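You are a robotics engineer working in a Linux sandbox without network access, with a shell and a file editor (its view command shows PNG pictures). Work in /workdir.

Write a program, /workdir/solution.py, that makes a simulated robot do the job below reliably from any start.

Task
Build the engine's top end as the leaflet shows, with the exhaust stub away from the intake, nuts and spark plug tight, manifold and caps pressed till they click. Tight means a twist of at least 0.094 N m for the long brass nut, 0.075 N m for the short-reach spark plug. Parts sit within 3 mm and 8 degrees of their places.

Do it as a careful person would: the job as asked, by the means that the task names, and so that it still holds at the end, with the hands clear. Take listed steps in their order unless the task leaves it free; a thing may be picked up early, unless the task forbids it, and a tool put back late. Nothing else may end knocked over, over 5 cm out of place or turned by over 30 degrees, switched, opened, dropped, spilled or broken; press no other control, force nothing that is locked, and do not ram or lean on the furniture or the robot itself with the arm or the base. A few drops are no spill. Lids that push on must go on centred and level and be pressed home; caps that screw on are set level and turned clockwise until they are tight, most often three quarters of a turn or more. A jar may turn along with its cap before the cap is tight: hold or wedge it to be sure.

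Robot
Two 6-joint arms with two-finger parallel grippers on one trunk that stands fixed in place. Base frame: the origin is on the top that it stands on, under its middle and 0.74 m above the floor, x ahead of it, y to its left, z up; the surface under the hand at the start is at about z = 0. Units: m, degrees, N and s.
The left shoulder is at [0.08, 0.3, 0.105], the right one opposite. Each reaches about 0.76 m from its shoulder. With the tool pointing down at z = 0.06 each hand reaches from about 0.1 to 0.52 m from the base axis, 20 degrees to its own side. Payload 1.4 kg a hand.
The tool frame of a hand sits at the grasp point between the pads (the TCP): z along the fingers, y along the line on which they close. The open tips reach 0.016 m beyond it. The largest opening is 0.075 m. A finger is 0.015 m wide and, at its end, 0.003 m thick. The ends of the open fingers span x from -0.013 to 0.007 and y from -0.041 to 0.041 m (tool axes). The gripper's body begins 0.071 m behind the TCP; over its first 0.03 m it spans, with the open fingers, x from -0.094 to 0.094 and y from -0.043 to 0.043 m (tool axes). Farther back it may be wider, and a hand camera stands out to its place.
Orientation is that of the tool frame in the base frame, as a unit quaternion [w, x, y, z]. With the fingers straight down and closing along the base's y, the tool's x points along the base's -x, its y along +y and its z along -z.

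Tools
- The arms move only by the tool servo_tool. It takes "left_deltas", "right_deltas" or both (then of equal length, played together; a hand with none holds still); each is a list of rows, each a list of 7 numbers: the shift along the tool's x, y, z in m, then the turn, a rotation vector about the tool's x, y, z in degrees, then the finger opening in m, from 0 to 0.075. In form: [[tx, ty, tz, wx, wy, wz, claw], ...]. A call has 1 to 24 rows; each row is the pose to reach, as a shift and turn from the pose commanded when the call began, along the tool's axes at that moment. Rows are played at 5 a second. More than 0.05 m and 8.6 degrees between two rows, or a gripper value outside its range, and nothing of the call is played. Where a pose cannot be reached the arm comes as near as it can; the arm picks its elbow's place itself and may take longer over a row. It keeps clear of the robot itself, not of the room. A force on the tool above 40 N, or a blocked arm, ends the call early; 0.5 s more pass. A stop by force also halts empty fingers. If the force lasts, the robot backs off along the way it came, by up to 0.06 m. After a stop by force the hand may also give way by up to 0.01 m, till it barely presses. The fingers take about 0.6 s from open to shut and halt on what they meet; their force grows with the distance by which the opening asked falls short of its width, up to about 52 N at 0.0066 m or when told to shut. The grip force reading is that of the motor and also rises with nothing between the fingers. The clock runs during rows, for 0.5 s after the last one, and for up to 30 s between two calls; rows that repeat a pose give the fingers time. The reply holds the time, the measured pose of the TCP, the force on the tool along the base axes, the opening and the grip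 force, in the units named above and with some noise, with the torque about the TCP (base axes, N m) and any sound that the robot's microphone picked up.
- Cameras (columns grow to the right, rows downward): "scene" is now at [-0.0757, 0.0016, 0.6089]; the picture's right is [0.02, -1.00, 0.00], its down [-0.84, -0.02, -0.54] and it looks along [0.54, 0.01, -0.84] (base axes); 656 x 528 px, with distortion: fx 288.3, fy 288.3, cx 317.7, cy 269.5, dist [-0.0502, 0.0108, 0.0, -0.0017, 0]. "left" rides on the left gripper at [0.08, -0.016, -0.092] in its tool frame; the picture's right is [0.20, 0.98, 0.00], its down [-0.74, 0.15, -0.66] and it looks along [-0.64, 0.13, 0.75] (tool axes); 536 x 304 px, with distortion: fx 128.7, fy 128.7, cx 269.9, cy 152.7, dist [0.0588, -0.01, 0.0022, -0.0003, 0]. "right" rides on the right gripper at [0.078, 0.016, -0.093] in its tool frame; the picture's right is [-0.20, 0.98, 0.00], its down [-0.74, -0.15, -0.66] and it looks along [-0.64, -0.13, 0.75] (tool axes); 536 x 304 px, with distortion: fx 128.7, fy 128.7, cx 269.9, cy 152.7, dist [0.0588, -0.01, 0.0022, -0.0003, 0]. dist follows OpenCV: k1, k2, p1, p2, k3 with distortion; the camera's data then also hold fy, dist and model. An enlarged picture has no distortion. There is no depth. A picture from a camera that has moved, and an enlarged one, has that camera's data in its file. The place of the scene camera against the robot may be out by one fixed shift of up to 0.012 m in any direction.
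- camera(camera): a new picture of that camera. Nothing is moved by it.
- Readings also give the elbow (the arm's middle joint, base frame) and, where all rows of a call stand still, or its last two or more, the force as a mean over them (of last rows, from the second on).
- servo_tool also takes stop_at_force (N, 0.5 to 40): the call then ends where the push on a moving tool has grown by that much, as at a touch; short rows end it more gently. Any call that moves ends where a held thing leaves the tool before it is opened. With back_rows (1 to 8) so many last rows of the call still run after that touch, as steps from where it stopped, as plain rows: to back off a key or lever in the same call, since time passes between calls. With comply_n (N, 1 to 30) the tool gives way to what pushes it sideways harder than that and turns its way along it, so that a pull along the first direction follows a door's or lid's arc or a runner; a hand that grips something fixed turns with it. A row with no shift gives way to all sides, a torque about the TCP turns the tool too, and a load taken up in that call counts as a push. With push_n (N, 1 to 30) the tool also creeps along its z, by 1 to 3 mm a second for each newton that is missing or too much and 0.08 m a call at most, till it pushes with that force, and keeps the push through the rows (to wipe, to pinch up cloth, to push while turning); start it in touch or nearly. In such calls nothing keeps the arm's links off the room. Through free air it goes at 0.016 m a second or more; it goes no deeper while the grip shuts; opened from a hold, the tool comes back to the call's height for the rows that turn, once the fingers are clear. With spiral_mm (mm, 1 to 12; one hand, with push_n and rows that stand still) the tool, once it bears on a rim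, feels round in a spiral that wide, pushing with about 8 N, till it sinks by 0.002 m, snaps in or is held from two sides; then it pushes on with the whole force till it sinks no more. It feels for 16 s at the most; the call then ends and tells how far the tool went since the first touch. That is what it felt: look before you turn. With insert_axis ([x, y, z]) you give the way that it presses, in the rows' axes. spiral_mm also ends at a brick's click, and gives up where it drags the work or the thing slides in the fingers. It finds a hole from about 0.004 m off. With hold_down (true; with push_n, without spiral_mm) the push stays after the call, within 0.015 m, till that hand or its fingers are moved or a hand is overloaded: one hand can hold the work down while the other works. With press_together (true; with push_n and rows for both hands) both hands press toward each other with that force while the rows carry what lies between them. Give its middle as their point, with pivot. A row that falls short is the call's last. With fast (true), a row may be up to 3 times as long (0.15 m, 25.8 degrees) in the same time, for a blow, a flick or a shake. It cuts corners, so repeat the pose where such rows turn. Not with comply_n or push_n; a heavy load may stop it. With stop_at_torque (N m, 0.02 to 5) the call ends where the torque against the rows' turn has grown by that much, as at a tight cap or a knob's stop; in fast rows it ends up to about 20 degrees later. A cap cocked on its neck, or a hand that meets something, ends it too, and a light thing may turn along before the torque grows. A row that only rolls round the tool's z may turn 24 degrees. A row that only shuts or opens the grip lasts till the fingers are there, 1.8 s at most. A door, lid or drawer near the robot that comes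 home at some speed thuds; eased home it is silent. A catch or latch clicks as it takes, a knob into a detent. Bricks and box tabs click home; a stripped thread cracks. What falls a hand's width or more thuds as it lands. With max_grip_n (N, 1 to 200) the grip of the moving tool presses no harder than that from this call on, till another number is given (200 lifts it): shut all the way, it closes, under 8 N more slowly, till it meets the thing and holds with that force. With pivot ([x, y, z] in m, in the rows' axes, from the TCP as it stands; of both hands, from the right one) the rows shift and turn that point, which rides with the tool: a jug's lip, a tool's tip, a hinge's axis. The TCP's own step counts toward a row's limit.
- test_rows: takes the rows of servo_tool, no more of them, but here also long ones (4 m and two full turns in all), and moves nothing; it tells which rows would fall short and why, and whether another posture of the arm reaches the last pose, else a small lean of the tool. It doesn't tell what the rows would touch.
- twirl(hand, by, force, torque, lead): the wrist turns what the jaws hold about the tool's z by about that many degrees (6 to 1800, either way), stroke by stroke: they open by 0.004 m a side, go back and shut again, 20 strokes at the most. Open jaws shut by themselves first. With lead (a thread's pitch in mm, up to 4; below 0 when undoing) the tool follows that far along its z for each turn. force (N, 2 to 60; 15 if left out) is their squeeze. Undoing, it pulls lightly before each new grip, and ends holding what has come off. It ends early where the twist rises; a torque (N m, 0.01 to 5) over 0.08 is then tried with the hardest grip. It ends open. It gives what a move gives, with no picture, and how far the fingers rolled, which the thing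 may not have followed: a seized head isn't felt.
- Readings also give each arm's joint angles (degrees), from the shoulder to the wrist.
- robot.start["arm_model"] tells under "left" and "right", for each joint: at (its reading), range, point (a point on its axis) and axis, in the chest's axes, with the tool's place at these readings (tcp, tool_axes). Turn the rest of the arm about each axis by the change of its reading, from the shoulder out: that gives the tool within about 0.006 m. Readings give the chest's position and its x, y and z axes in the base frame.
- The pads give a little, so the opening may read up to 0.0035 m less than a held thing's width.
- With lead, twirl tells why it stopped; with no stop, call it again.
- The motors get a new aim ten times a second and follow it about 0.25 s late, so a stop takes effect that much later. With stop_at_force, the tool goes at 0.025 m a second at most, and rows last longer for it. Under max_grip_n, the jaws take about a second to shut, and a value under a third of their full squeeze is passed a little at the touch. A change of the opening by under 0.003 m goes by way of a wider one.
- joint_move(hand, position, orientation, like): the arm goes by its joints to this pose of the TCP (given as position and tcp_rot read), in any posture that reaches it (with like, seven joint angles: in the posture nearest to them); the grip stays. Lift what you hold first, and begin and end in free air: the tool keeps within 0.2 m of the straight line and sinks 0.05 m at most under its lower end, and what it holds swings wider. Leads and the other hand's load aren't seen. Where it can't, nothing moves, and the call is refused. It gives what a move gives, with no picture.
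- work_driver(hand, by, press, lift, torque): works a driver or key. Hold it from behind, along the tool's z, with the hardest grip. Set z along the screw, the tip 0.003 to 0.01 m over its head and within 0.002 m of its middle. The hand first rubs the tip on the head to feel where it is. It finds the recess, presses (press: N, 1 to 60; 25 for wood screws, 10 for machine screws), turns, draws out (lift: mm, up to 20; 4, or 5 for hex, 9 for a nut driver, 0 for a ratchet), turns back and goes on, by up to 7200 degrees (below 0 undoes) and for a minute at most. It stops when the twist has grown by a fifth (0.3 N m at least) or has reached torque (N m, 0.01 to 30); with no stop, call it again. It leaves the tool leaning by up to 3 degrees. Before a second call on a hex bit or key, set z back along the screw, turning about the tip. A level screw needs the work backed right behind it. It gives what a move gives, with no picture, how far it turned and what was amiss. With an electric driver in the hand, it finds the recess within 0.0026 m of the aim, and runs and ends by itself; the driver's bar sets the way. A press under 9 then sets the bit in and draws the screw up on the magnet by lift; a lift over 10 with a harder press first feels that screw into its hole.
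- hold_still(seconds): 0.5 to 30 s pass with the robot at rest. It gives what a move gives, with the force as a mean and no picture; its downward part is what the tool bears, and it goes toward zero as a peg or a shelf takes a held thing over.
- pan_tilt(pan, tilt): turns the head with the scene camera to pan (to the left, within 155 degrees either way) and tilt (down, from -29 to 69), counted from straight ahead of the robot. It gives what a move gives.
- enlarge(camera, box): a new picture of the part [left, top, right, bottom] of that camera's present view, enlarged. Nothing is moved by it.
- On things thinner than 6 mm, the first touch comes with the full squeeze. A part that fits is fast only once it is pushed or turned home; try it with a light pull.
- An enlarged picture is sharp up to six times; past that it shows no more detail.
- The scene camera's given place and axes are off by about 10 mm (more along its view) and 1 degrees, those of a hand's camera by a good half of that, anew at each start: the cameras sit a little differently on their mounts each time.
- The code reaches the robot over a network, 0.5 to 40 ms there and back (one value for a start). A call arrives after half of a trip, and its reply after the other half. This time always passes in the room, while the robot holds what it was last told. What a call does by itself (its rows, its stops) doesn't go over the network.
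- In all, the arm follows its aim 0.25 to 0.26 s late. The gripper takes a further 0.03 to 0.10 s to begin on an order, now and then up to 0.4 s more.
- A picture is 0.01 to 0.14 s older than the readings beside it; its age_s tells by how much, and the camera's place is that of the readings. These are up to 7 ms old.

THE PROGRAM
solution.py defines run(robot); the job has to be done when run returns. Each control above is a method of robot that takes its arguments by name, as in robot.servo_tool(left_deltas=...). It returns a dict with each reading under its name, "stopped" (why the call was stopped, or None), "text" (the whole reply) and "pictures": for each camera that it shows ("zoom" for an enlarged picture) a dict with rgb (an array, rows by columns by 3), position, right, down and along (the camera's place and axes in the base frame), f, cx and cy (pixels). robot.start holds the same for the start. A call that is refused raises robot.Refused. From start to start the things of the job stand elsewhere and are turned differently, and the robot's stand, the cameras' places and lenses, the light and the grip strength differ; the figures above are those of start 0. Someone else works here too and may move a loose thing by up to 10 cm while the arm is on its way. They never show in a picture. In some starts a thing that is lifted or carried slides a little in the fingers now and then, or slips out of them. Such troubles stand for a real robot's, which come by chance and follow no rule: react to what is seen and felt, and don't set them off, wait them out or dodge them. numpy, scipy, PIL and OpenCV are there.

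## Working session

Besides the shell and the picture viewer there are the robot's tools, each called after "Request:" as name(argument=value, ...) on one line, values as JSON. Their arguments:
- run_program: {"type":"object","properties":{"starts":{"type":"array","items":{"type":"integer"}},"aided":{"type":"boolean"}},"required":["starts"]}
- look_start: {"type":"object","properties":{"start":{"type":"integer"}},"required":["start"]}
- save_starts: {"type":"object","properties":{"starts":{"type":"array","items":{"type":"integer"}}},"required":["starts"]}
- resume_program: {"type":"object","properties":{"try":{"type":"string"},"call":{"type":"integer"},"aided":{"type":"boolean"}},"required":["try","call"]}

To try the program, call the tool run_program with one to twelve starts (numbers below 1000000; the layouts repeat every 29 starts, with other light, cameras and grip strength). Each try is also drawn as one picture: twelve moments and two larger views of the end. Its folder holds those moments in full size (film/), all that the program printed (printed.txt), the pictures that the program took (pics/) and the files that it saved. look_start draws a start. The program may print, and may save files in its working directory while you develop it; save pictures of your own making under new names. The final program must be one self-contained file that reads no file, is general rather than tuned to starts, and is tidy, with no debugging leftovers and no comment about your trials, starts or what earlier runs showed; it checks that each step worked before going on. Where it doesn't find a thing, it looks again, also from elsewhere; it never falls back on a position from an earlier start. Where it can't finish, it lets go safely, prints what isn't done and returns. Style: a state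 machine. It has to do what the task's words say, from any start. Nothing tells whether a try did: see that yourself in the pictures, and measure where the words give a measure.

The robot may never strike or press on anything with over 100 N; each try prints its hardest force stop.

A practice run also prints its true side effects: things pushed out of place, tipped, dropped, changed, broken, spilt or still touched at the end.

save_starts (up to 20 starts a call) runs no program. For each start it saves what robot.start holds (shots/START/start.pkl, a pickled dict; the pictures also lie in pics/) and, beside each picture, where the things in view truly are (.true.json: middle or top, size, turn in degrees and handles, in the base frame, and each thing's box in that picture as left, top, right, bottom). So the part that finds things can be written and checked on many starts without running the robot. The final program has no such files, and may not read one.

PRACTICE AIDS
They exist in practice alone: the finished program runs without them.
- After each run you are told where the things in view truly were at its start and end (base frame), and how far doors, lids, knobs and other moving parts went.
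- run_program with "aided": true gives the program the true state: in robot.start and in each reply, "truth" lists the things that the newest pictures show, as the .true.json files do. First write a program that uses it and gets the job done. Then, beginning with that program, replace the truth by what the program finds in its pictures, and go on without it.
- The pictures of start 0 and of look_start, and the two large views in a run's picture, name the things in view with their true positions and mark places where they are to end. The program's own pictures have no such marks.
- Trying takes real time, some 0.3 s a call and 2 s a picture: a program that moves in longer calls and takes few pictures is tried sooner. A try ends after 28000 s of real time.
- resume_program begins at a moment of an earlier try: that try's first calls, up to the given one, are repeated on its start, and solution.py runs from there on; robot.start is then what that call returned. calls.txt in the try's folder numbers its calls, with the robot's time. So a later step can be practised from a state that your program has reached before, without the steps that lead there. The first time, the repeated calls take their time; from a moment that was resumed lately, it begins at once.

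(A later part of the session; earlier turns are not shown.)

View /workdir/tmp/a.png

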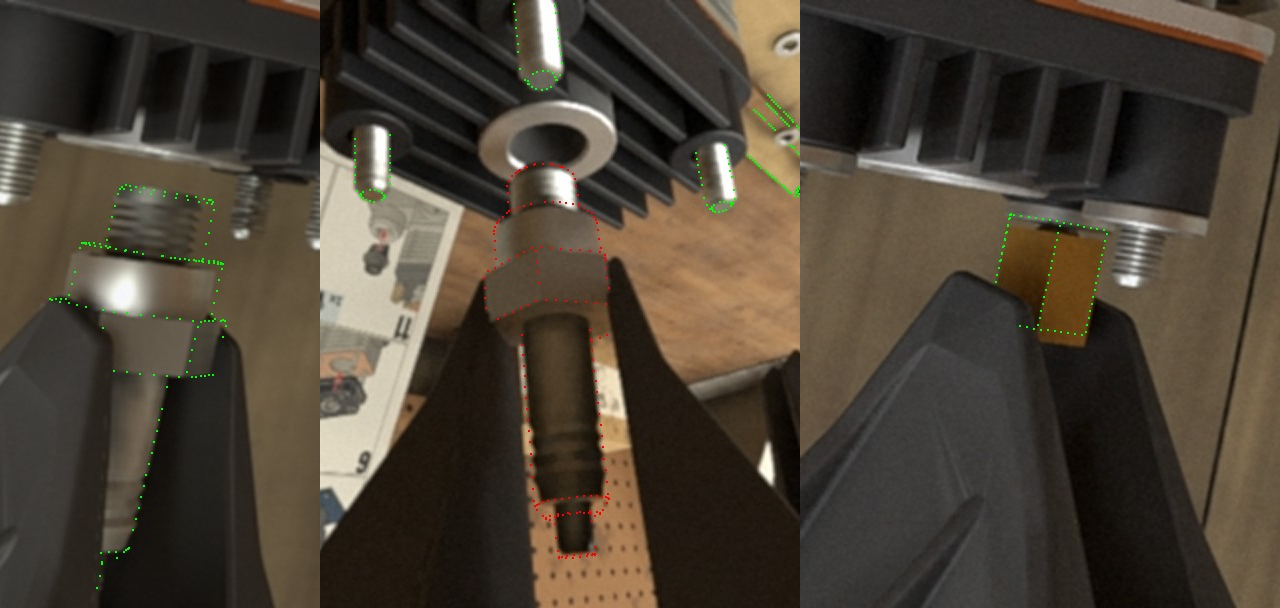

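```bash
cd /workdir && ls && wc -l src/* dev/cfg.py && cat src/a_geometry* src/b_shapes*
```

```text
build.py
dev
ed.py
kin0.py
lt.py
marks
mk.py
mont.py
mp.py
n.sh
pics
runs
shots
solution.py
src
start0
tmp
v.sh
   220 src/a_geometry.py
   227 src/b_shapes.py
   173 src/c_vision.py
   158 src/d_kinematics.py
   123 src/e_world.py
   187 src/f_seeing.py
   249 src/g_robot.py
   270 src/h_planning.py
   145 src/i_surveying.py
   161 src/j_handling.py
   315 src/k_builder.py
    36 dev/cfg.py
  2264 total
"""Builds the top end of the engine. Lengths are in millimetres, angles in degrees."""
import collections
import copy
import enum
import itertools
import math
import re

import cv2
import numpy as np

cv2.setNumThreads(1)


# ---------------------------------------------------------------- poses

def rot(vector):
    """The rotation matrix of a rotation vector."""
    return cv2.Rodrigues(np.radians(np.asarray(vector, float)))[0]


def rotvec(R):
    return np.degrees(cv2.Rodrigues(np.ascontiguousarray(R[:3, :3]))[0][:, 0])


def pose(R=None, p=(0, 0, 0)):
    T = np.eye(4)
    T[:3, 3] = p
    if R is not None:
        T[:3, :3] = R[:3, :3]
    return T


def shift(x=0.0, y=0.0, z=0.0):
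    return pose(None, (x, y, z))


def turn(axis, angle):
    """A turn about the x, y or z axis (0, 1, 2)."""
    i, j = (axis + 1) % 3, (axis + 2) % 3
    T = np.eye(4)
    T[i, i] = T[j, j] = math.cos(math.radians(angle))
    T[j, i] = math.sin(math.radians(angle))
    T[i, j] = -T[j, i]
    return T


def inv(T):
    return pose(T[:3, :3].T, -T[:3, :3].T @ T[:3, 3])


def apply(T, points):
    return np.asarray(points) @ T[:3, :3].T + T[:3, 3]


def unit(v):
    return v / (np.linalg.norm(v, axis=-1, keepdims=True) + 1e-12)


def norm(v):
    return float(np.linalg.norm(v))


def nudged(T, step):
    """T shifted by step[:3] and turned about its own origin by step[3:], both in outer axes."""
    return pose(rot(step[3:6]) @ T[:3, :3], T[:3, 3] + step[:3])


def about(T, middle):
    """The poses that small steps about a point of it give to a frame, as a function of the step."""
    centred, back = T @ shift(*middle), shift(*-np.asarray(middle))
    return lambda x: nudged(centred, x) @ back


def gap(A, B):
    """The step that nudges A onto B."""
    return np.r_[B[:3, 3] - A[:3, 3], rotvec(B[:3, :3] @ A[:3, :3].T)]


def spread_in(T, deviations):
    """The covariance of a step with these deviations along and about the axes of a pose."""
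    axes = np.kron(np.eye(2), T[:3, :3]) * deviations
    return axes @ axes.T


def yaw_of(T):
    return math.degrees(math.atan2(T[1, 0] - T[0, 1], T[0, 0] + T[1, 1]))


def tilt_of(T):
    return math.degrees(math.acos(max(-1.0, min(1.0, T[2, 2]))))


def wrap(angle, period=360.0):
    return (angle + period / 2) % period - period / 2


# ---------------------------------------------------------------- shapes

def circle(radius, z, sides=24):
    a = (np.arange(sides) + 0.5) * 2 * np.pi / sides
    return np.c_[radius * np.cos(a), radius * np.sin(a), np.full(sides, z)]


def oblong(length, width, z, corner=0.0):
    arc = np.radians([0, 22.5, 45, 67.5, 90] if corner else [45])
    points = [(sx * (length / 2 - corner) + corner * math.cos(a), sy * (width / 2 - corner) + corner * math.sin(a), z)
              for k, (sx, sy) in enumerate(((1, 1), (-1, 1), (-1, -1), (1, -1))) for a in arc + k * np.pi / 2]
    return np.array(points)


class Shape:
    """Four-cornered faces, and points along their edges with the normals on either side."""

    def __init__(self, faces, edges):
        self.faces = faces
        self.normals = unit(np.cross(faces[:, 2] - faces[:, 0], faces[:, 3] - faces[:, 1]))
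        self.edges = edges

    def __add__(self, other):
        return Shape(np.concatenate([self.faces, other.faces]), np.concatenate([self.edges, other.edges]))

    def __radd__(self, other):
        return self

    def moved(self, T):
        edges = self.edges @ T[:3, :3].T
        edges[:, 0] += T[:3, 3]
        faces = apply(T, self.faces)
        return Shape(faces if np.linalg.det(T) > 0 else faces[:, ::-1], edges)

    def at(self, x=0.0, y=0.0, z=0.0):
        return self.moved(shift(x, y, z))

    def where(self, keep):
        """The same body with only those edge points for which keep(x, y, z) holds."""
        return Shape(self.faces, self.edges[keep(*self.edges[:, 0].T)])

    def dots(self, spacing):
        """Points all over the skin, about that far apart."""
        points = [self.faces.reshape(-1, 3)]
        for a, b, c, d in self.faces:
            u = np.linspace(0, 1, 2 + int(max(norm(b - a), norm(c - d)) / spacing))[:, None, None]
            v = np.linspace(0, 1, 2 + int(max(norm(d - a), norm(c - b)) / spacing))[:, None]
            points.append(((a + u * (b - a)) * (1 - v) + (d + u * (c - d)) * v).reshape(-1, 3))
        points = np.concatenate(points)
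        return points[np.unique(np.floor(points / (0.75 * spacing)), axis=0, return_index=True)[1]]


def loft(rings, step=2.5):
    """The skin over anticlockwise rings that run up the outside of a body."""
    rings = np.array(rings, float)
    after = np.roll(rings, -1, 1)
    faces = np.stack([rings[:-1], after[:-1], after[1:], rings[1:]], 2)
    normals = unit(np.cross(faces[:, :, 2] - faces[:, :, 0], faces[:, :, 3] - faces[:, :, 1]))
    first = 0 if np.allclose(rings[0], rings[-1]) else 1
    lines = [np.stack([rings[:-1], after[:-1], np.roll(normals, 1, 0), normals], 2)[first:],
             np.stack([rings[:-1], rings[1:], np.roll(normals, 1, 1), normals], 2)]
    lines = np.concatenate([each.reshape(-1, 4, 3) for each in lines])
    lines = lines[(lines[:, 2] * lines[:, 3]).sum(1) < 0.9995]
    counts = np.ceil(np.linalg.norm(lines[:, 1] - lines[:, 0], axis=1) / step).astype(int)
    edges = np.repeat(lines, counts, 0)
    along = np.concatenate([(np.arange(n) + 0.5) / n for n in counts])
    edges[:, 1] -= edges[:, 0]
    edges[:, 0] += along[:, None] * edges[:, 1]
    edges[:, 1] = unit(edges[:, 1])
    return Shape(faces.reshape(-1, 4, 3), edges)


def lathe(profile, sides=24, step=2.5):
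    return loft([circle(r, z, sides) for r, z in profile], step)


def prism(ring, top, step=2.5):
    up = np.array([0, 0, top - ring[0, 2]])
    middle = np.broadcast_to(ring.mean(0), ring.shape)
    return loft([middle, ring, ring + up, middle + up], step)


def block(length, width, bottom, top, corner=0.0, step=2.5):
    return prism(oblong(length, width, bottom, corner), top, step)


def rim(ring, step=2.5):
    """The edge of a hole in a face that looks up."""
    edges = prism(ring - (0, 0, 1), ring[0, 2], step).edges
    edges = edges[edges[:, 0, 2] > ring[0, 2] - 0.01]
    edges[:, 2], edges[:, 3] = (0, 0, 1), (0, 0, 0.5)
    return Shape(np.zeros((0, 4, 3)), edges)


def hidden(points, eye, bodies, slack=0.7):
    """Which of the points lie behind one of the bodies, each a (shape, pose), as seen from the eye."""
    rays = (points - eye).astype(np.float32)
    rays *= 1 - slack / np.linalg.norm(rays, axis=1, keepdims=True)
    covered = np.zeros(len(points), bool)
    for shape, T in bodies:
        faces = shape.faces - apply(inv(T), eye)
        depth = (faces[:, 0] * shape.normals).sum(1)
        front = depth < 0
        faces = faces[front]
        own = rays @ T[:3, :3].astype(np.float32)
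        inside = own @ (shape.normals[front] / depth[front, None]).T.astype(np.float32) > 1
        walls = np.cross(faces, np.roll(faces, -1, 1)).astype(np.float32)
        for k in range(4):
            inside &= own @ walls[:, k].T <= 0
        covered |= inside.any(1)
    return covered


def outline(shape, T, eye, others=(), most=500):
    """The edge points of a shape that show from the eye, and their directions, in the shape's frame."""
    point, along, first, second = shape.edges.transpose(1, 0, 2)
    sight = apply(inv(T), eye) - point
    a, b = (first * sight).sum(1) > 0, (second * sight).sum(1) > 0
    chosen = np.flatnonzero((a != b) | (a & ((first * second).sum(1) < 0.85)))
    if len(chosen) > most:
        chosen = chosen[np.linspace(0, len(chosen) - 1, most).astype(int)]
    chosen = chosen[~hidden(apply(T, point[chosen]), eye, [(shape, T), *others])]
    return point[chosen], along[chosen]


# ---------------------------------------------------------------- the bench
# Its frame lies on the table under the bore: x away from the robot, the intake toward -y.

DECK, STUD_TOP, INTAKE_TOP, INTAKE_Y = 84.0, 178.0, 79.5, -82.0
STUDS = ((20, -26), (-20, 26), (20, 26), (-20, -26))
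CORNERS = tuple(itertools.product((-1, 1), repeat=2))


def crankcase():
    crank = shift(z=43.8) @ turn(1, -90)
    pieces = [block(124, 190, 0, 8, step=4).at(0, -25),
              block(58.2, 78.2, 78, DECK, 7).where(lambda x, y, z: z > 83),
              block(52.3, 74.7, 8, 78, 4),
              lathe([(16.5, DECK), (16.5, 119.5), (14.5, 121.2), (0, 121.2)], 32),
              (lathe([(22, 56), (22, 73.5), (17.8, 73.5), (17.8, INTAKE_TOP), (0, INTAKE_TOP)], 32)
               + rim(oblong(17.4, 23.6, INTAKE_TOP))).at(0, INTAKE_Y),
              block(41.5, 105, 8, 56, 5).at(0, -52.5).where(lambda x, y, z: z < 52),
              lathe([(0, -51.4), (32.5, -51.4), (32.5, -36), (0, -36)], 32).moved(crank),
              lathe([(31.1, 26), (31.1, 33), (0, 33)], 32).moved(crank),
              lathe([(13.7, 33), (13.7, 41), (0, 41)]).moved(crank),
              lathe([(5.5, 41), (5.5, 56), (0, 56)], 12).moved(crank)]
    pieces += [prism(circle(6.2, 8, 6), 12).at(51.2 * a, 84.2 * b - 25).where(lambda x, y, z: z > 11.9)
               for a, b in CORNERS]
    stud = lathe([(3, DECK), (3, STUD_TOP - 1.8), (2, STUD_TOP), (0, STUD_TOP)], 16, 1.5)
    return pieces + [stud.at(x, y).where(lambda x, y, z: abs(z - STUD_TOP + 1.8) > 0.1) for x, y in STUDS]


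def boards():
    pieces = [block(7, 190, 9, 17).at(34.4, 230.4)]
    for x, y, length, width in ((-17.9, 230.4, 165, 220), (-7.8, -290.3, 185, 200)):
        pieces.append(block(length, width, 0, 9, step=3).at(x, y).where(lambda x, y, z: z > 8))
        pieces += [prism(circle(3.3, 9, 12), 10.4).at(x + a * (length / 2 - 7), y + b * (width / 2 - 7))
                   for a, b in CORNERS]
    pieces += [block(75, 5.8, 9, 17).at(-52.8, y) for y in (154.4, 196.6, 264.6, 306.8)]
    return pieces + [prism(circle(3, 9, 12), 15).at(-14.8, y) for y in (-220.7, -270.7)]


HOLDERS = ((50, -230.3, 13.4, 7.2, 21.5), (45, -350.4, 20.5, 14.2, 29.7))
RINGS = [lathe([(outer, 9), (outer, top), (inner, top), (inner, 9)]).at(x, y) for x, y, outer, inner, top in HOLDERS]
FIXTURES = crankcase() + boards()
ENGINE = sum(crankcase())
BENCH = sum(FIXTURES + RINGS)
NEIGHBOURS = [block(120, 220, 0, 100).at(372, 420), prism(circle(42, 0), 70).at(360, -408),
              prism(circle(58, 0), 85).at(68, 600), prism(circle(52, 0), 35).at(-58, 603),
              block(2000, 100, 0, 2000, step=2000).at(0, -686), block(100, 2000, 0, 2000, step=2000).at(475, 0)]
TABLE = block(3000, 3000, -40, 0, step=3000)
LEAFLET = block(300, 427, -4, 0, step=10).at(150).moved(turn(1, -60)).where(lambda x, y, z: z > 1.732 * x - 0.1)
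FOOTING = [lathe([(50, 0), (50, 8), (0, 8)], 32).where(lambda x, y, z: z > 7.9)] + [
    block(68, 200, 0, 2, 8).at(60, y).where(lambda x, y, z: (z > 1.9) & (abs(y) < 255)) for y in (-300, 300)]


# ---------------------------------------------------------------- the hand

def finger():
    """One finger in the tool's frame, with its pad on y = 0."""
    sections = ((-60, 8.0, -70.5, 4.4, 23.6, 2.6), (-49.0, 8.0, -65.5, 3.4, 23.6, 2.6), (-11.5, 5.3, -30.0, 0.8, 7.6, -0.5),
                (3.6, 5.5, -16.8, 0.0, 5.0, 0), (12.0, 5.5, -8.8, 0, 3.4, 0), (16, 5.5, -5.4, 0, 3.1, 0))
    rings = [np.array([(front - bevel, back, z), (rear, back, z), (rear, pad, z), (front, pad, z)])
             for z, front, rear, pad, back, bevel in sections]
    return loft(rings + [np.broadcast_to(rings[-1].mean(0), (4, 3))], 2).where(lambda x, y, z: z > -50)


FINGER = finger()
TIP = 17.0
TOE = np.array([(x, y, TIP) for x in (-6.5, -3, 0, 3, 6) for y in (0, 3)])
FINGER_SKIN = np.r_[TOE, [p for p in FINGER.dots(3.0) if 2 < p[2] < 15], [p for p in FINGER.dots(6.0) if p[2] <= 2]]
PALM = block(92, 88, -92, -61, step=100).at(-42)
PALM_SKIN = PALM.dots(10.0)
WRIST = PALM + prism(circle(40, -205, 8), -92, 200).at(-44) + block(80, 30, -112, -88, step=100).at(35)
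LENS = block(40, 40, -28, -2, step=100)
LIMB = lathe([(0, -45), (45, -45), (45, 300), (0, 300)], 8, 400)
PEDESTAL = prism(circle(50, 0, 8), 140, 400)
POLE = loft([circle(20, 100, 8), circle(20, 550, 8) - (68, 0, 0)], 500) + prism(circle(52, 0, 8), 50, 400)


def fingers(opening):
    one = FINGER.at(0, opening / 2)
    return one + one.moved(np.diag([1.0, -1, 1, 1]))


def hand_skin(opening):
    one = FINGER_SKIN + (0, opening / 2, 0)
    return np.r_[one, one * (1, -1, 1), PALM_SKIN]


# ---------------------------------------------------------------- the parts

Hold = collections.namedtuple("Hold", "width bottom top depth aside", defaults=[0.0])
Hold.__doc__ = """A band round a part for the pads, how deep the tips go past its top and how far beside the axis."""


class Kind:
    """A sort of part. Its frame lies in the middle of its underside as it is fitted.

    tints: the least and most of its colour (see tint); holds: the widest last; period: the turn about its axis that
    leaves it the same (0 if it is round); facets: the same for where it can be gripped; rests: the tilts about y at
    which it can lie; reversible: either end may go down."""

    def __init__(self, name, shape, tints, holds, period=0, facets=None, rests=(0,), reversible=False, mass=0.01,
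                 squeeze=200):
        self.name, self.shape, self.tints, self.period = name, shape, np.array(tints), period
        self.holds = [Hold(*each) for each in holds]
        self.facets = period if facets is None else facets
        self.rests, self.reversible, self.mass, self.squeeze = rests, reversible, mass, squeeze
        self.corners = np.unique(shape.faces.reshape(-1, 3).round(2), axis=0)
        self.height = float(self.corners[:, 2].max())
        self.middle = np.array([0, 0, self.height / 2])
        self.radius = float(np.linalg.norm(self.corners - self.middle, axis=1).max())
        self.skin = shape.dots(max(4.0, self.radius / 7))
        self._sketches = {}

    def sketch(self, eye):
        """A rough outline as seen from an eye given in the part's frame."""
        key = tuple(np.round(6 * unit(eye - self.middle)))
        if key not in self._sketches:
            points, along = outline(self.shape, np.eye(4), self.middle + 300 * unit(np.array(key)), most=200)
            every = max(1, len(points) // 48)
            self._sketches[key] = points[::every], along[::every]
        return self._sketches[key]

    def resting(self, x, y, level, yaw, tilt):
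        """The pose in which the part lies on a level with its middle over (x, y)."""
        T = turn(2, yaw) @ turn(1, tilt) @ turn(2, 30 if self.period == 60 else 0) @ shift(*-self.middle)
        return shift(x, y, level - self.underside(T)) @ T

    def underside(self, T):
        return float(apply(T, self.corners)[:, 2].min())


def tube(outer, inner, height, bevel):
    return lathe([(inner, 0), (outer - bevel, 0), (outer, bevel), (outer, height - bevel), (outer - bevel, height),
                  (inner, height), (inner, 0)], 24, 1.2)


def cup(outer, inner, height):
    return lathe([(0, height - 2), (inner, height - 2), (inner, 0), (outer, 0), (outer, height - 1),
                  (outer - 1, height), (0, height)], 32, 2).where(lambda x, y, z: (z < 1) | (np.hypot(x, y) > inner + 0.2))


def stud_holes(radius, z):
    return sum(rim(circle(radius, z, 16)).at(y, x) for x, y in STUDS)


def gasket(bore, hole):
    return block(78, 58, 0, 1, 7) + rim(circle(bore, 1, 48)) + stud_holes(hole, 1)


STUB = lathe([(9.5, 39), (9.5, 54), (0, 54)], step=1).moved(shift(z=21) @ turn(1, 90))


def cylinder():
    return (block(78, 58, 0, 56, 7).where(lambda x, y, z: (z < 0.1) | (z > 55.9)) + rim(circle(17, 56, 48))
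            + stud_holes(5.1, 56) + STUB)


def head():
    bosses = sum(lathe([(7.8, 7), (7.8, 23.6), (3.5, 23.6), (3.5, 7)], 16).at(y, x) for x, y in STUDS)
    bosses += lathe([(13.2, 7), (13.2, 23.8), (7.2, 23.8), (7.2, 7)], 32)
    fins = sum(block(76, 1.6, 7, 22.4, step=8).at(0, 7.1 * k) for k in (-1.5, -0.5, 0.5, 1.5))
    return block(78, 58, 0, 7, 7) + (bosses + fins).where(lambda x, y, z: z > 22.3) + stud_holes(3.5, 0).moved(turn(0, 180))


def plug():
    return (lathe([(0, 0), (5.8, 0), (6.5, 0.7), (6.5, 10.5), (9.5, 10.5), (9.5, 20.3)], step=2)
            + prism(circle(12.1, 20.3, 6), 29.8, 2).moved(turn(2, 30))
            + lathe([(5.9, 29.8), (5.9, 60), (4.4, 62), (2.9, 62), (2.9, 68), (0, 68)], 16, 2))


def reed():
    wedge = loft([oblong(0, 0, 0), oblong(2.4, 22.3, 0), oblong(16.5, 22.3, 20)], 1)
    return wedge + lathe([(0, 20), (16, 20), (16, 22.7), (11, 22.7), (11, 35), (8.1, 35), (8.1, 22.7)], 32, 2)


def manifold():
    return lathe([(11.5, 17), (18.2, 11), (18.2, 0), (22, 0), (22, 13), (13.6, 19.5), (13.6, 34), (11.5, 34),
                  (11.5, 17)], 32).where(lambda x, y, z: (z < 0.1) | (z > 33.9) | (np.hypot(x, y) > np.interp(z, (11, 19.5), (21, 13))))


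def nut():
    hole = rim(circle(3.2, 0, 16))
    return prism(circle(7.5, 0, 6), 18, 1.2).moved(turn(2, 30)) + hole.at(z=18) + hole.moved(turn(0, 180))


METAL, BLACK = ((-0.7, -0.4, -0.6), (3, 0.0, -0.05)), ((-4, -0.5, -0.6), (-0.25, 0.0, -0.05))
DOWEL = Kind("dowel", tube(4.85, 3.4, 19, 0.5), BLACK, [(9.7, 0, 19, 11)], rests=(0, 90), reversible=True)
BASE_GASKET = Kind("base gasket", gasket(18.3, 5.2), ((-1, -1.2, -0.3), (1, -0.35, 0.3)), [(58, 0, 1, 6, 22)], 180,
                   reversible=True, squeeze=25)
CYLINDER = Kind("cylinder", cylinder(), METAL, [(58, 0, 56, 20)], 360, 180, rests=(0, -90, 180), mass=0.42)
HEAD_GASKET = Kind("head gasket", gasket(17.2, 3.4), ((-1.5, -0.3, -0.5), (2, 0.8, 1)), [(58, 0, 1, 6)], 180,
                   reversible=True, squeeze=25)
HEAD = Kind("head", head(), BLACK, [(58, 0, 7, 7)], 180, rests=(0, 90, 180), mass=0.15)
WASHER = Kind("washer", tube(7.5, 3.4, 3, 0.4), METAL, [(15, 0, 3, 5, -2.5)], rests=(0, 27), reversible=True)
NUT = Kind("nut", nut(), ((-1.5, -0.2, 0.2), (1, 0.4, 1.5)), [(13, 0, 18, 12)], 60, 30, rests=(0, 90), reversible=True)
PLUG = Kind("spark plug", plug(), METAL, [(21, 20.3, 29.8, 12)], 60, 30, rests=(0, 82, 98), mass=0.05)
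SUPPRESSOR = Kind("suppressor cap", cup(10, 6.5, 43), ((-1.5, 0.2, 0.15), (1, 1.1, 1.5)), [(20, 0, 43, 18)],
                  rests=(0, 90, 180))
REED = Kind("reed valve", reed(), ((-1.5, -0.4, -0.6), METAL[1]), [(21, 22.7, 35, 9), (32, 20, 22.7, 6.5)], 180, 0,
            rests=(0, 54, 112, 180))
MANIFOLD = Kind("manifold", manifold(), BLACK, [(27.2, 19.5, 34, 12), (44, 0, 13, 11)], rests=(0, 90, 112, 180))
DUST_CAP = Kind("red cap", cup(17.5, 14, 11.5), ((-1.5, 0.55, -0.5), (1, 2, 0.25)), [(35, 0, 11.5, 9)],
                rests=(0, 90, 180))


class Step:
    """A part's place on the engine, the height at which its underside first meets its guide, how it is made fast,
    and the least, the best and the most that it is left to slide down by itself."""

    def __init__(self, kind, place, entry, finish="lay", slide=(0, 0, 0), yaw=90):
        self.kind, self.seat, self.finish, self.slide = kind, shift(*place) @ turn(2, yaw), finish, slide
        self.entry = entry - place[2]


STEPS = [*(Step(DOWEL, (x, y, 79.5), STUD_TOP, slide=(0, 0, 45)) for x, y in STUDS[:2]),
         Step(BASE_GASKET, (0, 0, DECK), STUD_TOP, slide=(7, 11, 35)),
         Step(CYLINDER, (0, 0, 85), STUD_TOP),
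         Step(HEAD_GASKET, (0, 0, 141), STUD_TOP, slide=(7, 11, 15)),
         Step(HEAD, (0, 0, 142), STUD_TOP, slide=(0, 0, 4)),
         *(Step(WASHER, (x, y, 166), STUD_TOP, slide=(2, 2, 6)) for x, y in STUDS),
         *(Step(NUT, (x, y, 169), STUD_TOP, "screw") for x, y in STUDS),
         Step(PLUG, (0, 0, 155.5), 166, "screw"),
         Step(SUPPRESSOR, (0, 0, 188), 223.5, "press"),
         Step(REED, (0, INTAKE_Y, 59.5), INTAKE_TOP, slide=(0, 0, 12), yaw=0),
         Step(MANIFOLD, (0, INTAKE_Y, 73.5), 83, "press"),
         Step(DUST_CAP, (0, INTAKE_Y, 99), 107.5, "press")]
KINDS = (CYLINDER, HEAD, BASE_GASKET, HEAD_GASKET, MANIFOLD, DUST_CAP, SUPPRESSOR, PLUG, REED, NUT, WASHER, DOWEL)
```

```bash
cd /workdir && cat src/c_* src/d_* src/e_*
```

```text
# ---------------------------------------------------------------- pictures

EDGE = 0.035
FRAME = 100


def colour_of(rgb):
    """Brightness, redness and yellowness, as logarithms."""
    return np.log(rgb + 8.0) @ np.array([[1 / 3, 1, 0], [1 / 3, -1, 1], [1 / 3, 0, -1]])


class View:
    """A picture with the pose T of its camera (x to the right, y down), the bodies near its lens and the colour
    that wood has in it."""

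    def __init__(self, picture):
        self._take(picture["rgb"], float(picture["f"]), np.array([picture["cx"], picture["cy"]], float))
        self.dist = picture.get("dist")
        u, _, vt = np.linalg.svd(np.array([picture[k] for k in ("right", "down", "along")], float).T)
        self.read = pose(u @ vt, 1000 * np.asarray(picture["position"], float))
        self.T = self.read
        self.near = []
        colours = colour_of(self.rgb[::6, ::6].reshape(-1, 3))
        self.wood = np.median(colours[colours[:, 1:].sum(1) >= np.median(colours[:, 1:].sum(1))], 0)

    def _take(self, rgb, f, centre):
        self.rgb, self.f, self.centre = np.ascontiguousarray(rgb, np.uint8), f, centre
        self.height, self.width = self.rgb.shape[:2]
        self._tones = self._fields = self._half = None

    @property
    def eye(self):
        return self.T[:3, 3]

    def pixels(self, local):
        """The pixels of points given in the camera's frame."""
        xy = local[..., :2] / np.maximum(local[..., 2:], 1e-3)
        if self.dist is not None:
            k1, k2, p1, p2 = self.dist[:4]
            x, y = np.clip(xy[..., 0], -9, 9), np.clip(xy[..., 1], -9, 9)
            r2 = np.minimum(x * x + y * y, 5.0)
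            grow = 1 + k1 * r2 + k2 * r2 * r2
            xy = np.stack([x * grow + 2 * p1 * x * y + p2 * (r2 + 2 * x * x),
                           y * grow + 2 * p2 * x * y + p1 * (r2 + 2 * y * y)], -1)
        return xy * self.f + self.centre

    def project(self, points):
        return self.pixels(apply(inv(self.T), points))

    def shows(self, uv, border=3):
        return ((uv >= border) & (uv <= (self.width - 1 - border, self.height - 1 - border))).all(-1)

    def rays(self, uv):
        xy = (np.asarray(uv, float) - self.centre) / self.f
        return np.concatenate([xy, np.ones_like(xy[..., :1])], -1) @ self.T[:3, :3].T

    def on_level(self, uv, z):
        """Where the rays of an enlarged picture meet the level z."""
        ray = self.rays(uv)
        return self.eye + ray * (z - self.eye[2]) / ray[..., 2:]

    @property
    def tones(self):
        if self._tones is None:
            self._tones = cv2.GaussianBlur(np.log(self.rgb.astype(np.float32) + 25), (0, 0), 0.8)
        return self._tones

    @property
    def fields(self):
        """For eight directions, how clearly an edge with that normal passes each pixel."""
        if self._fields is None:
            gx, gy = (cv2.Sobel(self.tones, cv2.CV_32F, k, 1 - k, scale=1 / 8) for k in (1, 0))
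            total = np.ones((1, 3), np.float32)
            xx, yy, xy = (cv2.transform(each, total) for each in (gx * gx, gy * gy, gx * gy))
            power = xx + yy + 1e-9
            strength = power / (power + EDGE ** 2)
            c, s = (xx - yy) / power, 2 * xy / power
            self._fields = np.zeros((8, self.height + 2 * FRAME, self.width + 2 * FRAME), np.int8)
            for k in range(8):
                match = np.maximum(c * math.cos(k * math.pi / 4) + s * math.sin(k * math.pi / 4), 0)
                field = cv2.GaussianBlur(strength * match * match, (0, 0), 1.0)
                self._fields[k, FRAME:-FRAME, FRAME:-FRAME] = 100 * (field - 0.6 * cv2.blur(field, (13, 13)))
        return self._fields

    def halved(self, times=1):
        if times <= 0:
            return self
        if self._half is None:
            self._half = copy.copy(self)
            self._half._take(cv2.pyrDown(self.rgb), self.f / 2, self.centre / 2)
        self._half.T = self.T
        return self._half.halved(times - 1)

    def trace(self, T, points, along):
        """The pixels and picture normals of edge points whose frame has the pose T in the camera's."""
        uv = self.pixels(apply(T, points))
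        direction = unit(self.pixels(apply(T, points + 0.2 * along)) - uv)
        return uv, direction[:, ::-1] * (1, -1)

    def slide(self, uv, normal, reach):
        """How well the edge points match the picture for each shift of up to reach pixels."""
        seen = self.shows(uv, reach - FRAME + 1)
        bins = np.round(np.arctan2(normal[seen, 1], normal[seen, 0]) * 8 / np.pi).astype(int) % 8
        u, v = (np.round(uv[seen]).astype(int) + FRAME - reach).T
        windows = np.lib.stride_tricks.sliding_window_view(self.fields, (2 * reach + 1,) * 2, (1, 2))
        return windows[bins, v, u].sum(0, np.int16 if len(u) < 320 else np.int32) / np.float32(100 * max(len(uv), 1))

    def crossings(self, uv, normal, reach):
        """The places and strengths of the edges that cross each normal."""
        steps = np.arange(-reach - 2, reach + 3, dtype=np.float32)
        line = uv[:, None] + steps[None, :, None] * normal[:, None]
        side = normal[:, None, ::-1] * (1, -1)
        left, right = (cv2.remap(self.tones, (line + k * side).astype(np.float32), None, cv2.INTER_LINEAR,
                                 borderMode=cv2.BORDER_REPLICATE) for k in (-1, 1))
        both = left + right
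        across = (((both[:, 2:] - both[:, :-2]) / 4) ** 2).sum(2)
        lengthwise = (((left - right)[:, 2:-2] / 2) ** 2).sum(2)
        slope = np.sqrt(across)
        before, here, beyond = slope[:, :-2], slope[:, 1:-1], slope[:, 2:]
        peak = (here >= before) & (here > beyond)
        place = steps[2:-2] + peak * (beyond - before) / (2 * np.abs(2 * here - before - beyond) + 1e-9)
        return place, peak * here ** 2 / (here ** 2 + 5 * lengthwise + EDGE ** 2)


def peak(scores):
    """The best of the scores that View.slide gives, and its shift."""
    v, u = np.unravel_index(scores.argmax(), scores.shape)
    return float(scores[v, u]), np.array([u, v]) - len(scores) // 2


class Fit:
    """Draws modelled edges onto those of pictures.

    Each sighting is (view, points, directions, place); place(x) gives the points' frame in the camera's
    for the unknowns x, which start at zero with the given spread."""

    def __init__(self, sightings, spread, reach=6, start=None):
        spread = np.asarray(spread, float)
        self.prior = np.linalg.inv(spread) if spread.ndim == 2 else np.diag(1 / spread ** 2)
        self.x = np.zeros(len(spread)) if start is None else np.array(start, float)
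        self.sightings = sightings
        self.score, self.count, self.information = 0.0, 0, 0 * self.prior
        for width in (reach, max(3, reach // 2), 3):
            self._refine(width)

    def _refine(self, reach):
        slopes, places, strengths = [], [], []
        for view, points, along, place in self.sightings:
            uv, normal = view.trace(place(self.x), points, along)
            seen = view.shows(uv)
            if seen.any():
                uv, normal, points = uv[seen], normal[seen], points[seen]
                moves = [view.pixels(apply(place(self.x + 0.02 * e), points)) - uv for e in np.eye(len(self.x))]
                slopes.append((np.array(moves) * normal).sum(2).T / 0.02)
                found = view.crossings(uv, normal, reach)
                places.append(found[0])
                strengths.append(found[1])
        if not slopes:
            return
        J, place, strength = (np.concatenate(each) for each in (slopes, places, strengths))
        step = np.zeros(len(self.x))
        for sigma in np.geomspace(reach / 2, max(0.7, reach / 6), 6):
            share = strength * np.exp(-0.5 * ((place - (J @ step)[:, None]) / sigma) ** 2)
            total = share.sum(1) + 1e-9
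            weight = total / (total + 0.3) / (1 + sigma ** 2)
            self.information = J.T @ (J * weight[:, None])
            pull = J.T @ (weight * (share * place).sum(1) / total)
            step = np.linalg.solve(self.information + self.prior, pull - self.prior @ self.x)
        self.x = self.x + step
        self.support = (strength * np.exp(-0.5 * ((place - (J @ step)[:, None]) / 1.2) ** 2)).max(1)
        self.score, self.count = float(self.support.mean()), len(J)


# ---------------------------------------------------------------- kinematics

SIDE = {"left": 1, "right": -1}
DOWN = pose(np.diag([-1.0, 1.0, -1.0]))
FLANGE = pose(np.array([[0, 0, 1.0], [0, 1, 0], [-1, 0, 0]]), (166.3, 0, -44))
AXES = (2, 1, 1, 1, 2, 0)
LINKS = ((0, 0, 0), (20, 0, 0), (0, 0, 264), (245, 0, 60), (74, 0, 0), (0, 0, 0))
LIMITS = ((-148, -88, -72, -88, -88, -118), (148, 118, 85, 88, 88, 118))
STIFFNESS = (80, 80, 80, 10, 10, 10)
MASSES = ((1, 1.3, (0, 0, 132)), (2, 0.9, (122, 0, 54)), (3, 0.47, (60, 0, 50)), (4, 0.4, (10, 0, 0)),
          (5, 0.6, (65, 0, -3)))


def foot(hand):
    return np.array([60.0, 300.0 * SIDE[hand], 105.0])


def chain(hand, q):
    """The frames of the six links and of the tool."""
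    frames, T = [], shift(*foot(hand))
    for axis, link, angle in zip(AXES, LINKS, q):
        joint = turn(axis, angle)
        joint[:3, 3] = link
        T = T @ joint
        frames.append(T)
    return frames + [T @ FLANGE]


def joints(hand, T):
    """The joint angles for a tool pose, or None beyond the arm's length."""
    wrist = T @ inv(FLANGE)
    x, y, z = wrist[:3, 3] - foot(hand)
    swing = math.degrees(math.atan2(y, x))
    M = turn(2, -swing) @ wrist
    sway, pitch = math.asin(max(-1, min(1, M[1, 0]))), math.atan2(-M[2, 0], M[0, 0])
    roll = math.atan2(-M[1, 2], M[1, 1])
    out, up = math.hypot(x, y) - 20 - 74 * math.cos(pitch), z + 74 * math.sin(pitch)
    upper, fore = 264, math.hypot(245, 60)
    cosine = (out * out + up * up - upper * upper - fore * fore) / (2 * upper * fore)
    if abs(cosine) > 1:
        return None
    bend = math.acos(cosine)
    shoulder = math.atan2(out, up) - math.atan2(fore * math.sin(bend), upper + fore * cosine)
    elbow = bend - math.atan2(245, 60)
    return np.r_[swing, np.degrees([shoulder, elbow, pitch - shoulder - elbow, sway, roll])]


def leeway(q):
    """How far the joints are from their nearest end."""
    if q is None:
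        return -99.0
    return float(min((q - LIMITS[0]).min(), (LIMITS[1] - q).min()))


def burden(frames, load):
    """The torques (N m) that gravity puts on the joints with a load (kg) in the hand."""
    torque = np.zeros(6)
    for link, mass, centre in (*MASSES, (6, load, (0, 0, 15))):
        x, y, _ = apply(frames[link], centre)
        for j in range(1, min(link, 5) + 1):
            axis, origin = frames[j][:3, AXES[j]], frames[j][:3, 3]
            torque[j] += 0.00981 * mass * (axis[1] * (x - origin[0]) - axis[0] * (y - origin[1]))
    return torque


class Calibration:
    """A Kalman filter for where the bench stands and for how cameras and joints differ from their readings.

    It holds the bench's shift and turn, the scene camera's error and, for each arm, the joints' offsets, their
    sag under load, their play and the errors of the tool's frame and of the arm's stand."""

    FIRST = {"left": 10, "right": 40}
    PLAY = np.array([0.06, 0.06, 0.08, 0.08, 0.08, 0.1])
    BACKLASH = np.array([0.135, 0.05, 0, 0.02, 0.06, 0.04])
    TRUEST = np.array([0.0, 26, -15, 80, 0, 0])

    def __init__(self, x=0.0, y=0.0):
        mean = np.r_[np.zeros(7), 0.07, 0.08, 0.28, 0.8, 0.3, np.zeros(6), 0.8, 0, -2.1, 0, 0, 0, 3.3, 0, -2.7, 0, -0.96, 0]
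        arm = np.diag(np.r_[0.45, 0.25, 0.3, 2.6, 1.8, 2.2, 0.01, 0.02, 0.04, 0.15, 0.3, 0.3, self.PLAY,
                            [0.8] * 3, [0.2] * 3, [1.0] * 3, [0.2] * 3])
        for j in range(6):
            bent = self.TRUEST + arm[:6, j]
            arm[24:27, j] = (chain("left", self.TRUEST)[-1] - chain("left", bent)[-1])[:3, 3]
        self.x = np.r_[x, y, np.zeros(8), mean, mean]
        self.P = np.diag(np.r_[30, 30, 0.3, 3, 10, 10, 15, 1.2, 1.2, 1.2, np.zeros(60)] ** 2)
        self.P[10:40, 10:40] = self.P[40:, 40:] = arm @ arm.T
        self._ends = None, {}
        self._lag = {hand: np.zeros(6) for hand in SIDE}

    def bench(self):
        """The bench's pose in the robot's base frame."""
        return shift(*self.x[:3]) @ turn(2, self.x[3])

    def head(self, read):
        """The scene camera's pose in the base frame."""
        return read @ nudged(np.eye(4), self.x[4:10])

    def _arm(self, hand):
        if self._ends[0] is not self.x:
            self._ends = self.x, {}
        if hand not in self._ends[1]:
            offset, sag, play, tool, stand = self.x[self.FIRST[hand]:][:30].reshape(5, 6)
            stand = inv(self.bench()) @ about(np.eye(4), foot(hand) * (0, 1, 0))(stand)
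            self._ends[1][hand] = stand, offset + play + self._lag[hand], sag, nudged(np.eye(4), tool)
        return self._ends[1][hand]

    def frames(self, hand, q, load=0.0):
        """The links and the tool in the bench's frame at these readings."""
        stand, offset, sag, tool = self._arm(hand)
        frames = stand @ chain(hand, q + offset + sag * burden(chain(hand, q), load))
        frames[-1] = frames[-1] @ tool
        return frames

    def reading(self, hand, T, load=0.0):
        """The joint readings at which the tool has a pose on the bench, or None out of reach."""
        stand, offset, sag, tool = self._arm(hand)
        q = joints(hand, inv(stand) @ T @ inv(tool))
        if leeway(q) < -3:
            return None
        return q - offset - sag * burden(chain(hand, q - offset), load)

    def moved(self, hand, path):
        """Follows the backlash along a path of readings, and forgets the play of joints that have moved."""
        steps = np.diff(path, axis=0)
        for step in steps:
            self._lag[hand] = np.clip(self._lag[hand] - step, -self.BACKLASH, self.BACKLASH)
        at = self.FIRST[hand] + 12 + np.arange(6)
        kept = np.ones(len(self.x))
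        kept[at] = np.exp(-np.abs(steps).sum(0) / 8)
        self.x, self.P = self.x * kept, self.P * np.outer(kept, kept)
        self.P[at, at] += (1 - kept[at] ** 2) * self.PLAY ** 2

    def slopes(self, camera):
        """How the pose that camera() gives changes with the filter's state."""
        now, x, columns = camera(), self.x, []
        for step in 0.01 * np.eye(len(x)):
            self.x = x + step
            columns.append(gap(now, camera()) / 0.01)
        self.x = x
        return np.array(columns).T

    def spread(self, J):
        return J @ self.P @ J.T + np.diag(np.tile([0.02] * 3 + [0.002] * 3, len(J) // 6) ** 2)

    def assume(self, camera, T):
        """Takes the likeliest state in which the camera has that pose, without becoming any surer."""
        for _ in range(2):
            J = self.slopes(camera)
            self.x = self.x + self.P @ J.T @ np.linalg.solve(self.spread(J), gap(camera(), T))

    def learn(self, J, fit):
        spread, information = self.spread(J), fit.information / 4
        self.x = self.x + self.P @ J.T @ np.linalg.solve(spread, fit.x)
        gain = self.P @ J.T @ np.linalg.solve(np.eye(len(J)) + information @ spread, information)
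        self.P = self.P - gain @ J @ self.P
        self.P = (self.P + self.P.T) / 2


# ---------------------------------------------------------------- what stands where

def solid(points, top=None):
    """An upright box or cylinder round the points: middle, direction, half sides, rounding and top."""
    flat = np.ascontiguousarray(points[:, :2], np.float32)
    top = points[:, 2].max() if top is None else top
    (x, y), (length, width), angle = cv2.minAreaRect(flat)
    radius = float(np.linalg.norm(flat - (x, y), axis=1).max())
    if math.pi * radius ** 2 < length * width:
        return [x, y, 1, 0, 0, 0, radius, top]
    return [x, y, math.cos(math.radians(angle)), math.sin(math.radians(angle)), length / 2, width / 2, 0, top]


def stepped(points, shares=(0, 0.3, 0.5, 0.7)):
    """Solids that follow a body where it narrows toward its top."""
    low, high = points[:, 2].min(), points[:, 2].max()
    solids = []
    for lower, upper in zip(shares, (*shares[1:], 1)):
        step = solid(points[points[:, 2] >= low + lower * (high - low)], low + upper * (high - low))
        if solids and sum(step[4:7]) > sum(solids[-1][4:7]) - 1.5:
            solids[-1][7] = step[7]
        else:
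            solids.append(step)
    return solids


def beside(solids, points):
    """How far each point is from each solid, seen from above."""
    x, y, c, s, a, b, rounding, _ = solids.T[:, :, None]
    dx, dy = points[:, 0] - x, points[:, 1] - y
    u, v = np.abs(c * dx + s * dy) - a, np.abs(c * dy - s * dx) - b
    return np.sqrt(np.maximum(u, 0) ** 2 + np.maximum(v, 0) ** 2) + np.minimum(np.maximum(u, v), 0) - rounding


def distances(solids, points, far=40.0):
    """How far each point is from the nearest solid."""
    low, high = points.min(0), points.max(0)
    close = beside(solids, (low + high)[None] / 2)[:, 0] < far + norm((high - low)[:2]) / 2
    solids = solids[close & (solids[:, 7] > low[2] - far)].astype(np.float32)
    points = points.astype(np.float32)
    side, over = beside(solids, points), points[:, 2] - solids[:, 7:]
    apart = np.where((side > 0) & (over > 0), np.sqrt(side * side + over * over), np.maximum(side, over))
    return apart.min(0, initial=far)


FIXED = np.array([solid(piece.faces.reshape(-1, 3)) for piece in FIXTURES + NEIGHBOURS + [TABLE]]
                 + [[x + dx, y + dy, 1, 0, 0, 0, (outer - inner) / 2, top] for x, y, outer, inner, top in HOLDERS
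                    for dx, dy, _ in circle((outer + inner) / 2, 0, int(outer))])


class Part:
    """A part with its pose, how well it showed there and from where."""

    def __init__(self, kind, T, score, eye):
        self.kind, self.T, self.score, self.eye = kind, T, score, eye
        self.fitted = False

    @property
    def middle(self):
        return apply(self.T, self.kind.middle)

    @property
    def skin(self):
        return apply(self.T, self.kind.skin)

    def overlaps(self, other):
        """Whether the two can't both be there, or are one part seen at two depths."""
        if self.kind is other.kind and norm(np.cross(other.middle - self.middle, unit(self.eye - self.middle))) < 6:
            return True
        return any(beside(np.array([solid(a.skin)]), b.middle[None])[0, 0] < 0
                   and b.skin[:, 2].min() < a.skin[:, 2].max() - 0.6 and a.skin[:, 2].min() < b.skin[:, 2].max() + 1
                   for a, b in ((self, other), (other, self))) or norm(self.middle - other.middle) < 8


class World:
    """The bench with the parts that are known to lie on it or to sit on the engine."""

    def __init__(self):
        self.calibration = Calibration()
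        self.leaflet = None
        self.parts, self.mirages = [], []

    @property
    def base(self):
        return inv(self.calibration.bench())

    def loose(self, kind):
        return [part for part in self.parts if part.kind is kind and not part.fitted]

    def bodies(self, but=None):
        return [(BENCH, np.eye(4))] + [(part.kind.shape, part.T) for part in self.parts if part is not but]

    def furniture(self):
        """The solids of everything but the parts."""
        robot = [circle(52, 60), circle(42, 130), circle(24, 330) - (8, 0, 0), circle(40, 700) - (50, 0, 0)]
        robot += [ring + (60, y, 0) for y in (-300, 300) for ring in (circle(45, 140), oblong(68, 200, 2))]
        board = [oblong(200 - x, 435, 1.74 * (x + 10)) + (100 + x / 2 - 3, 0, 0) for x in range(0, 150, 10)]
        return np.r_[FIXED, [solid(apply(self.base, ring)) for ring in robot],
                     [solid(apply(self.leaflet, ring)) for ring in board]]

    def solids(self, but=None):
        parts = [step for part in self.parts if part is not but for step in stepped(part.skin)]
        return np.r_[self.furniture(), np.reshape(parts, (-1, 8))]

    def floors(self):
        """The solids on which a part may rest."""
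        solids = np.r_[self.furniture(), np.reshape([solid(part.skin) for part in self.parts if part.fitted], (-1, 8))]
        engine = np.hypot(*solids[:, :2].T) < 100
        return solids[(solids[:, 4:7].max(1) > 16) & (engine | (solids[:, 7] < 18))]


def supported(floors, kind, T, eye):
    """The poses like T, on the line of sight through it, in which a part rests on one of the floors."""
    middle, found = apply(T, kind.middle), []
    levels = np.unique(floors[:, 7])[::-1]
    moves = (levels - kind.underside(T))[:, None] * (middle - eye) / (middle[2] - eye[2])
    for level, move, apart in zip(levels, moves, beside(floors, middle + moves).T):
        if (apart[floors[:, 7] == level].min() < (0.5 * kind.radius if kind.height < 2 else 2.5)
                and apart[floors[:, 7] > level].min(initial=0) > -1.5):
            found.append(shift(*move) @ T)
    return found
```

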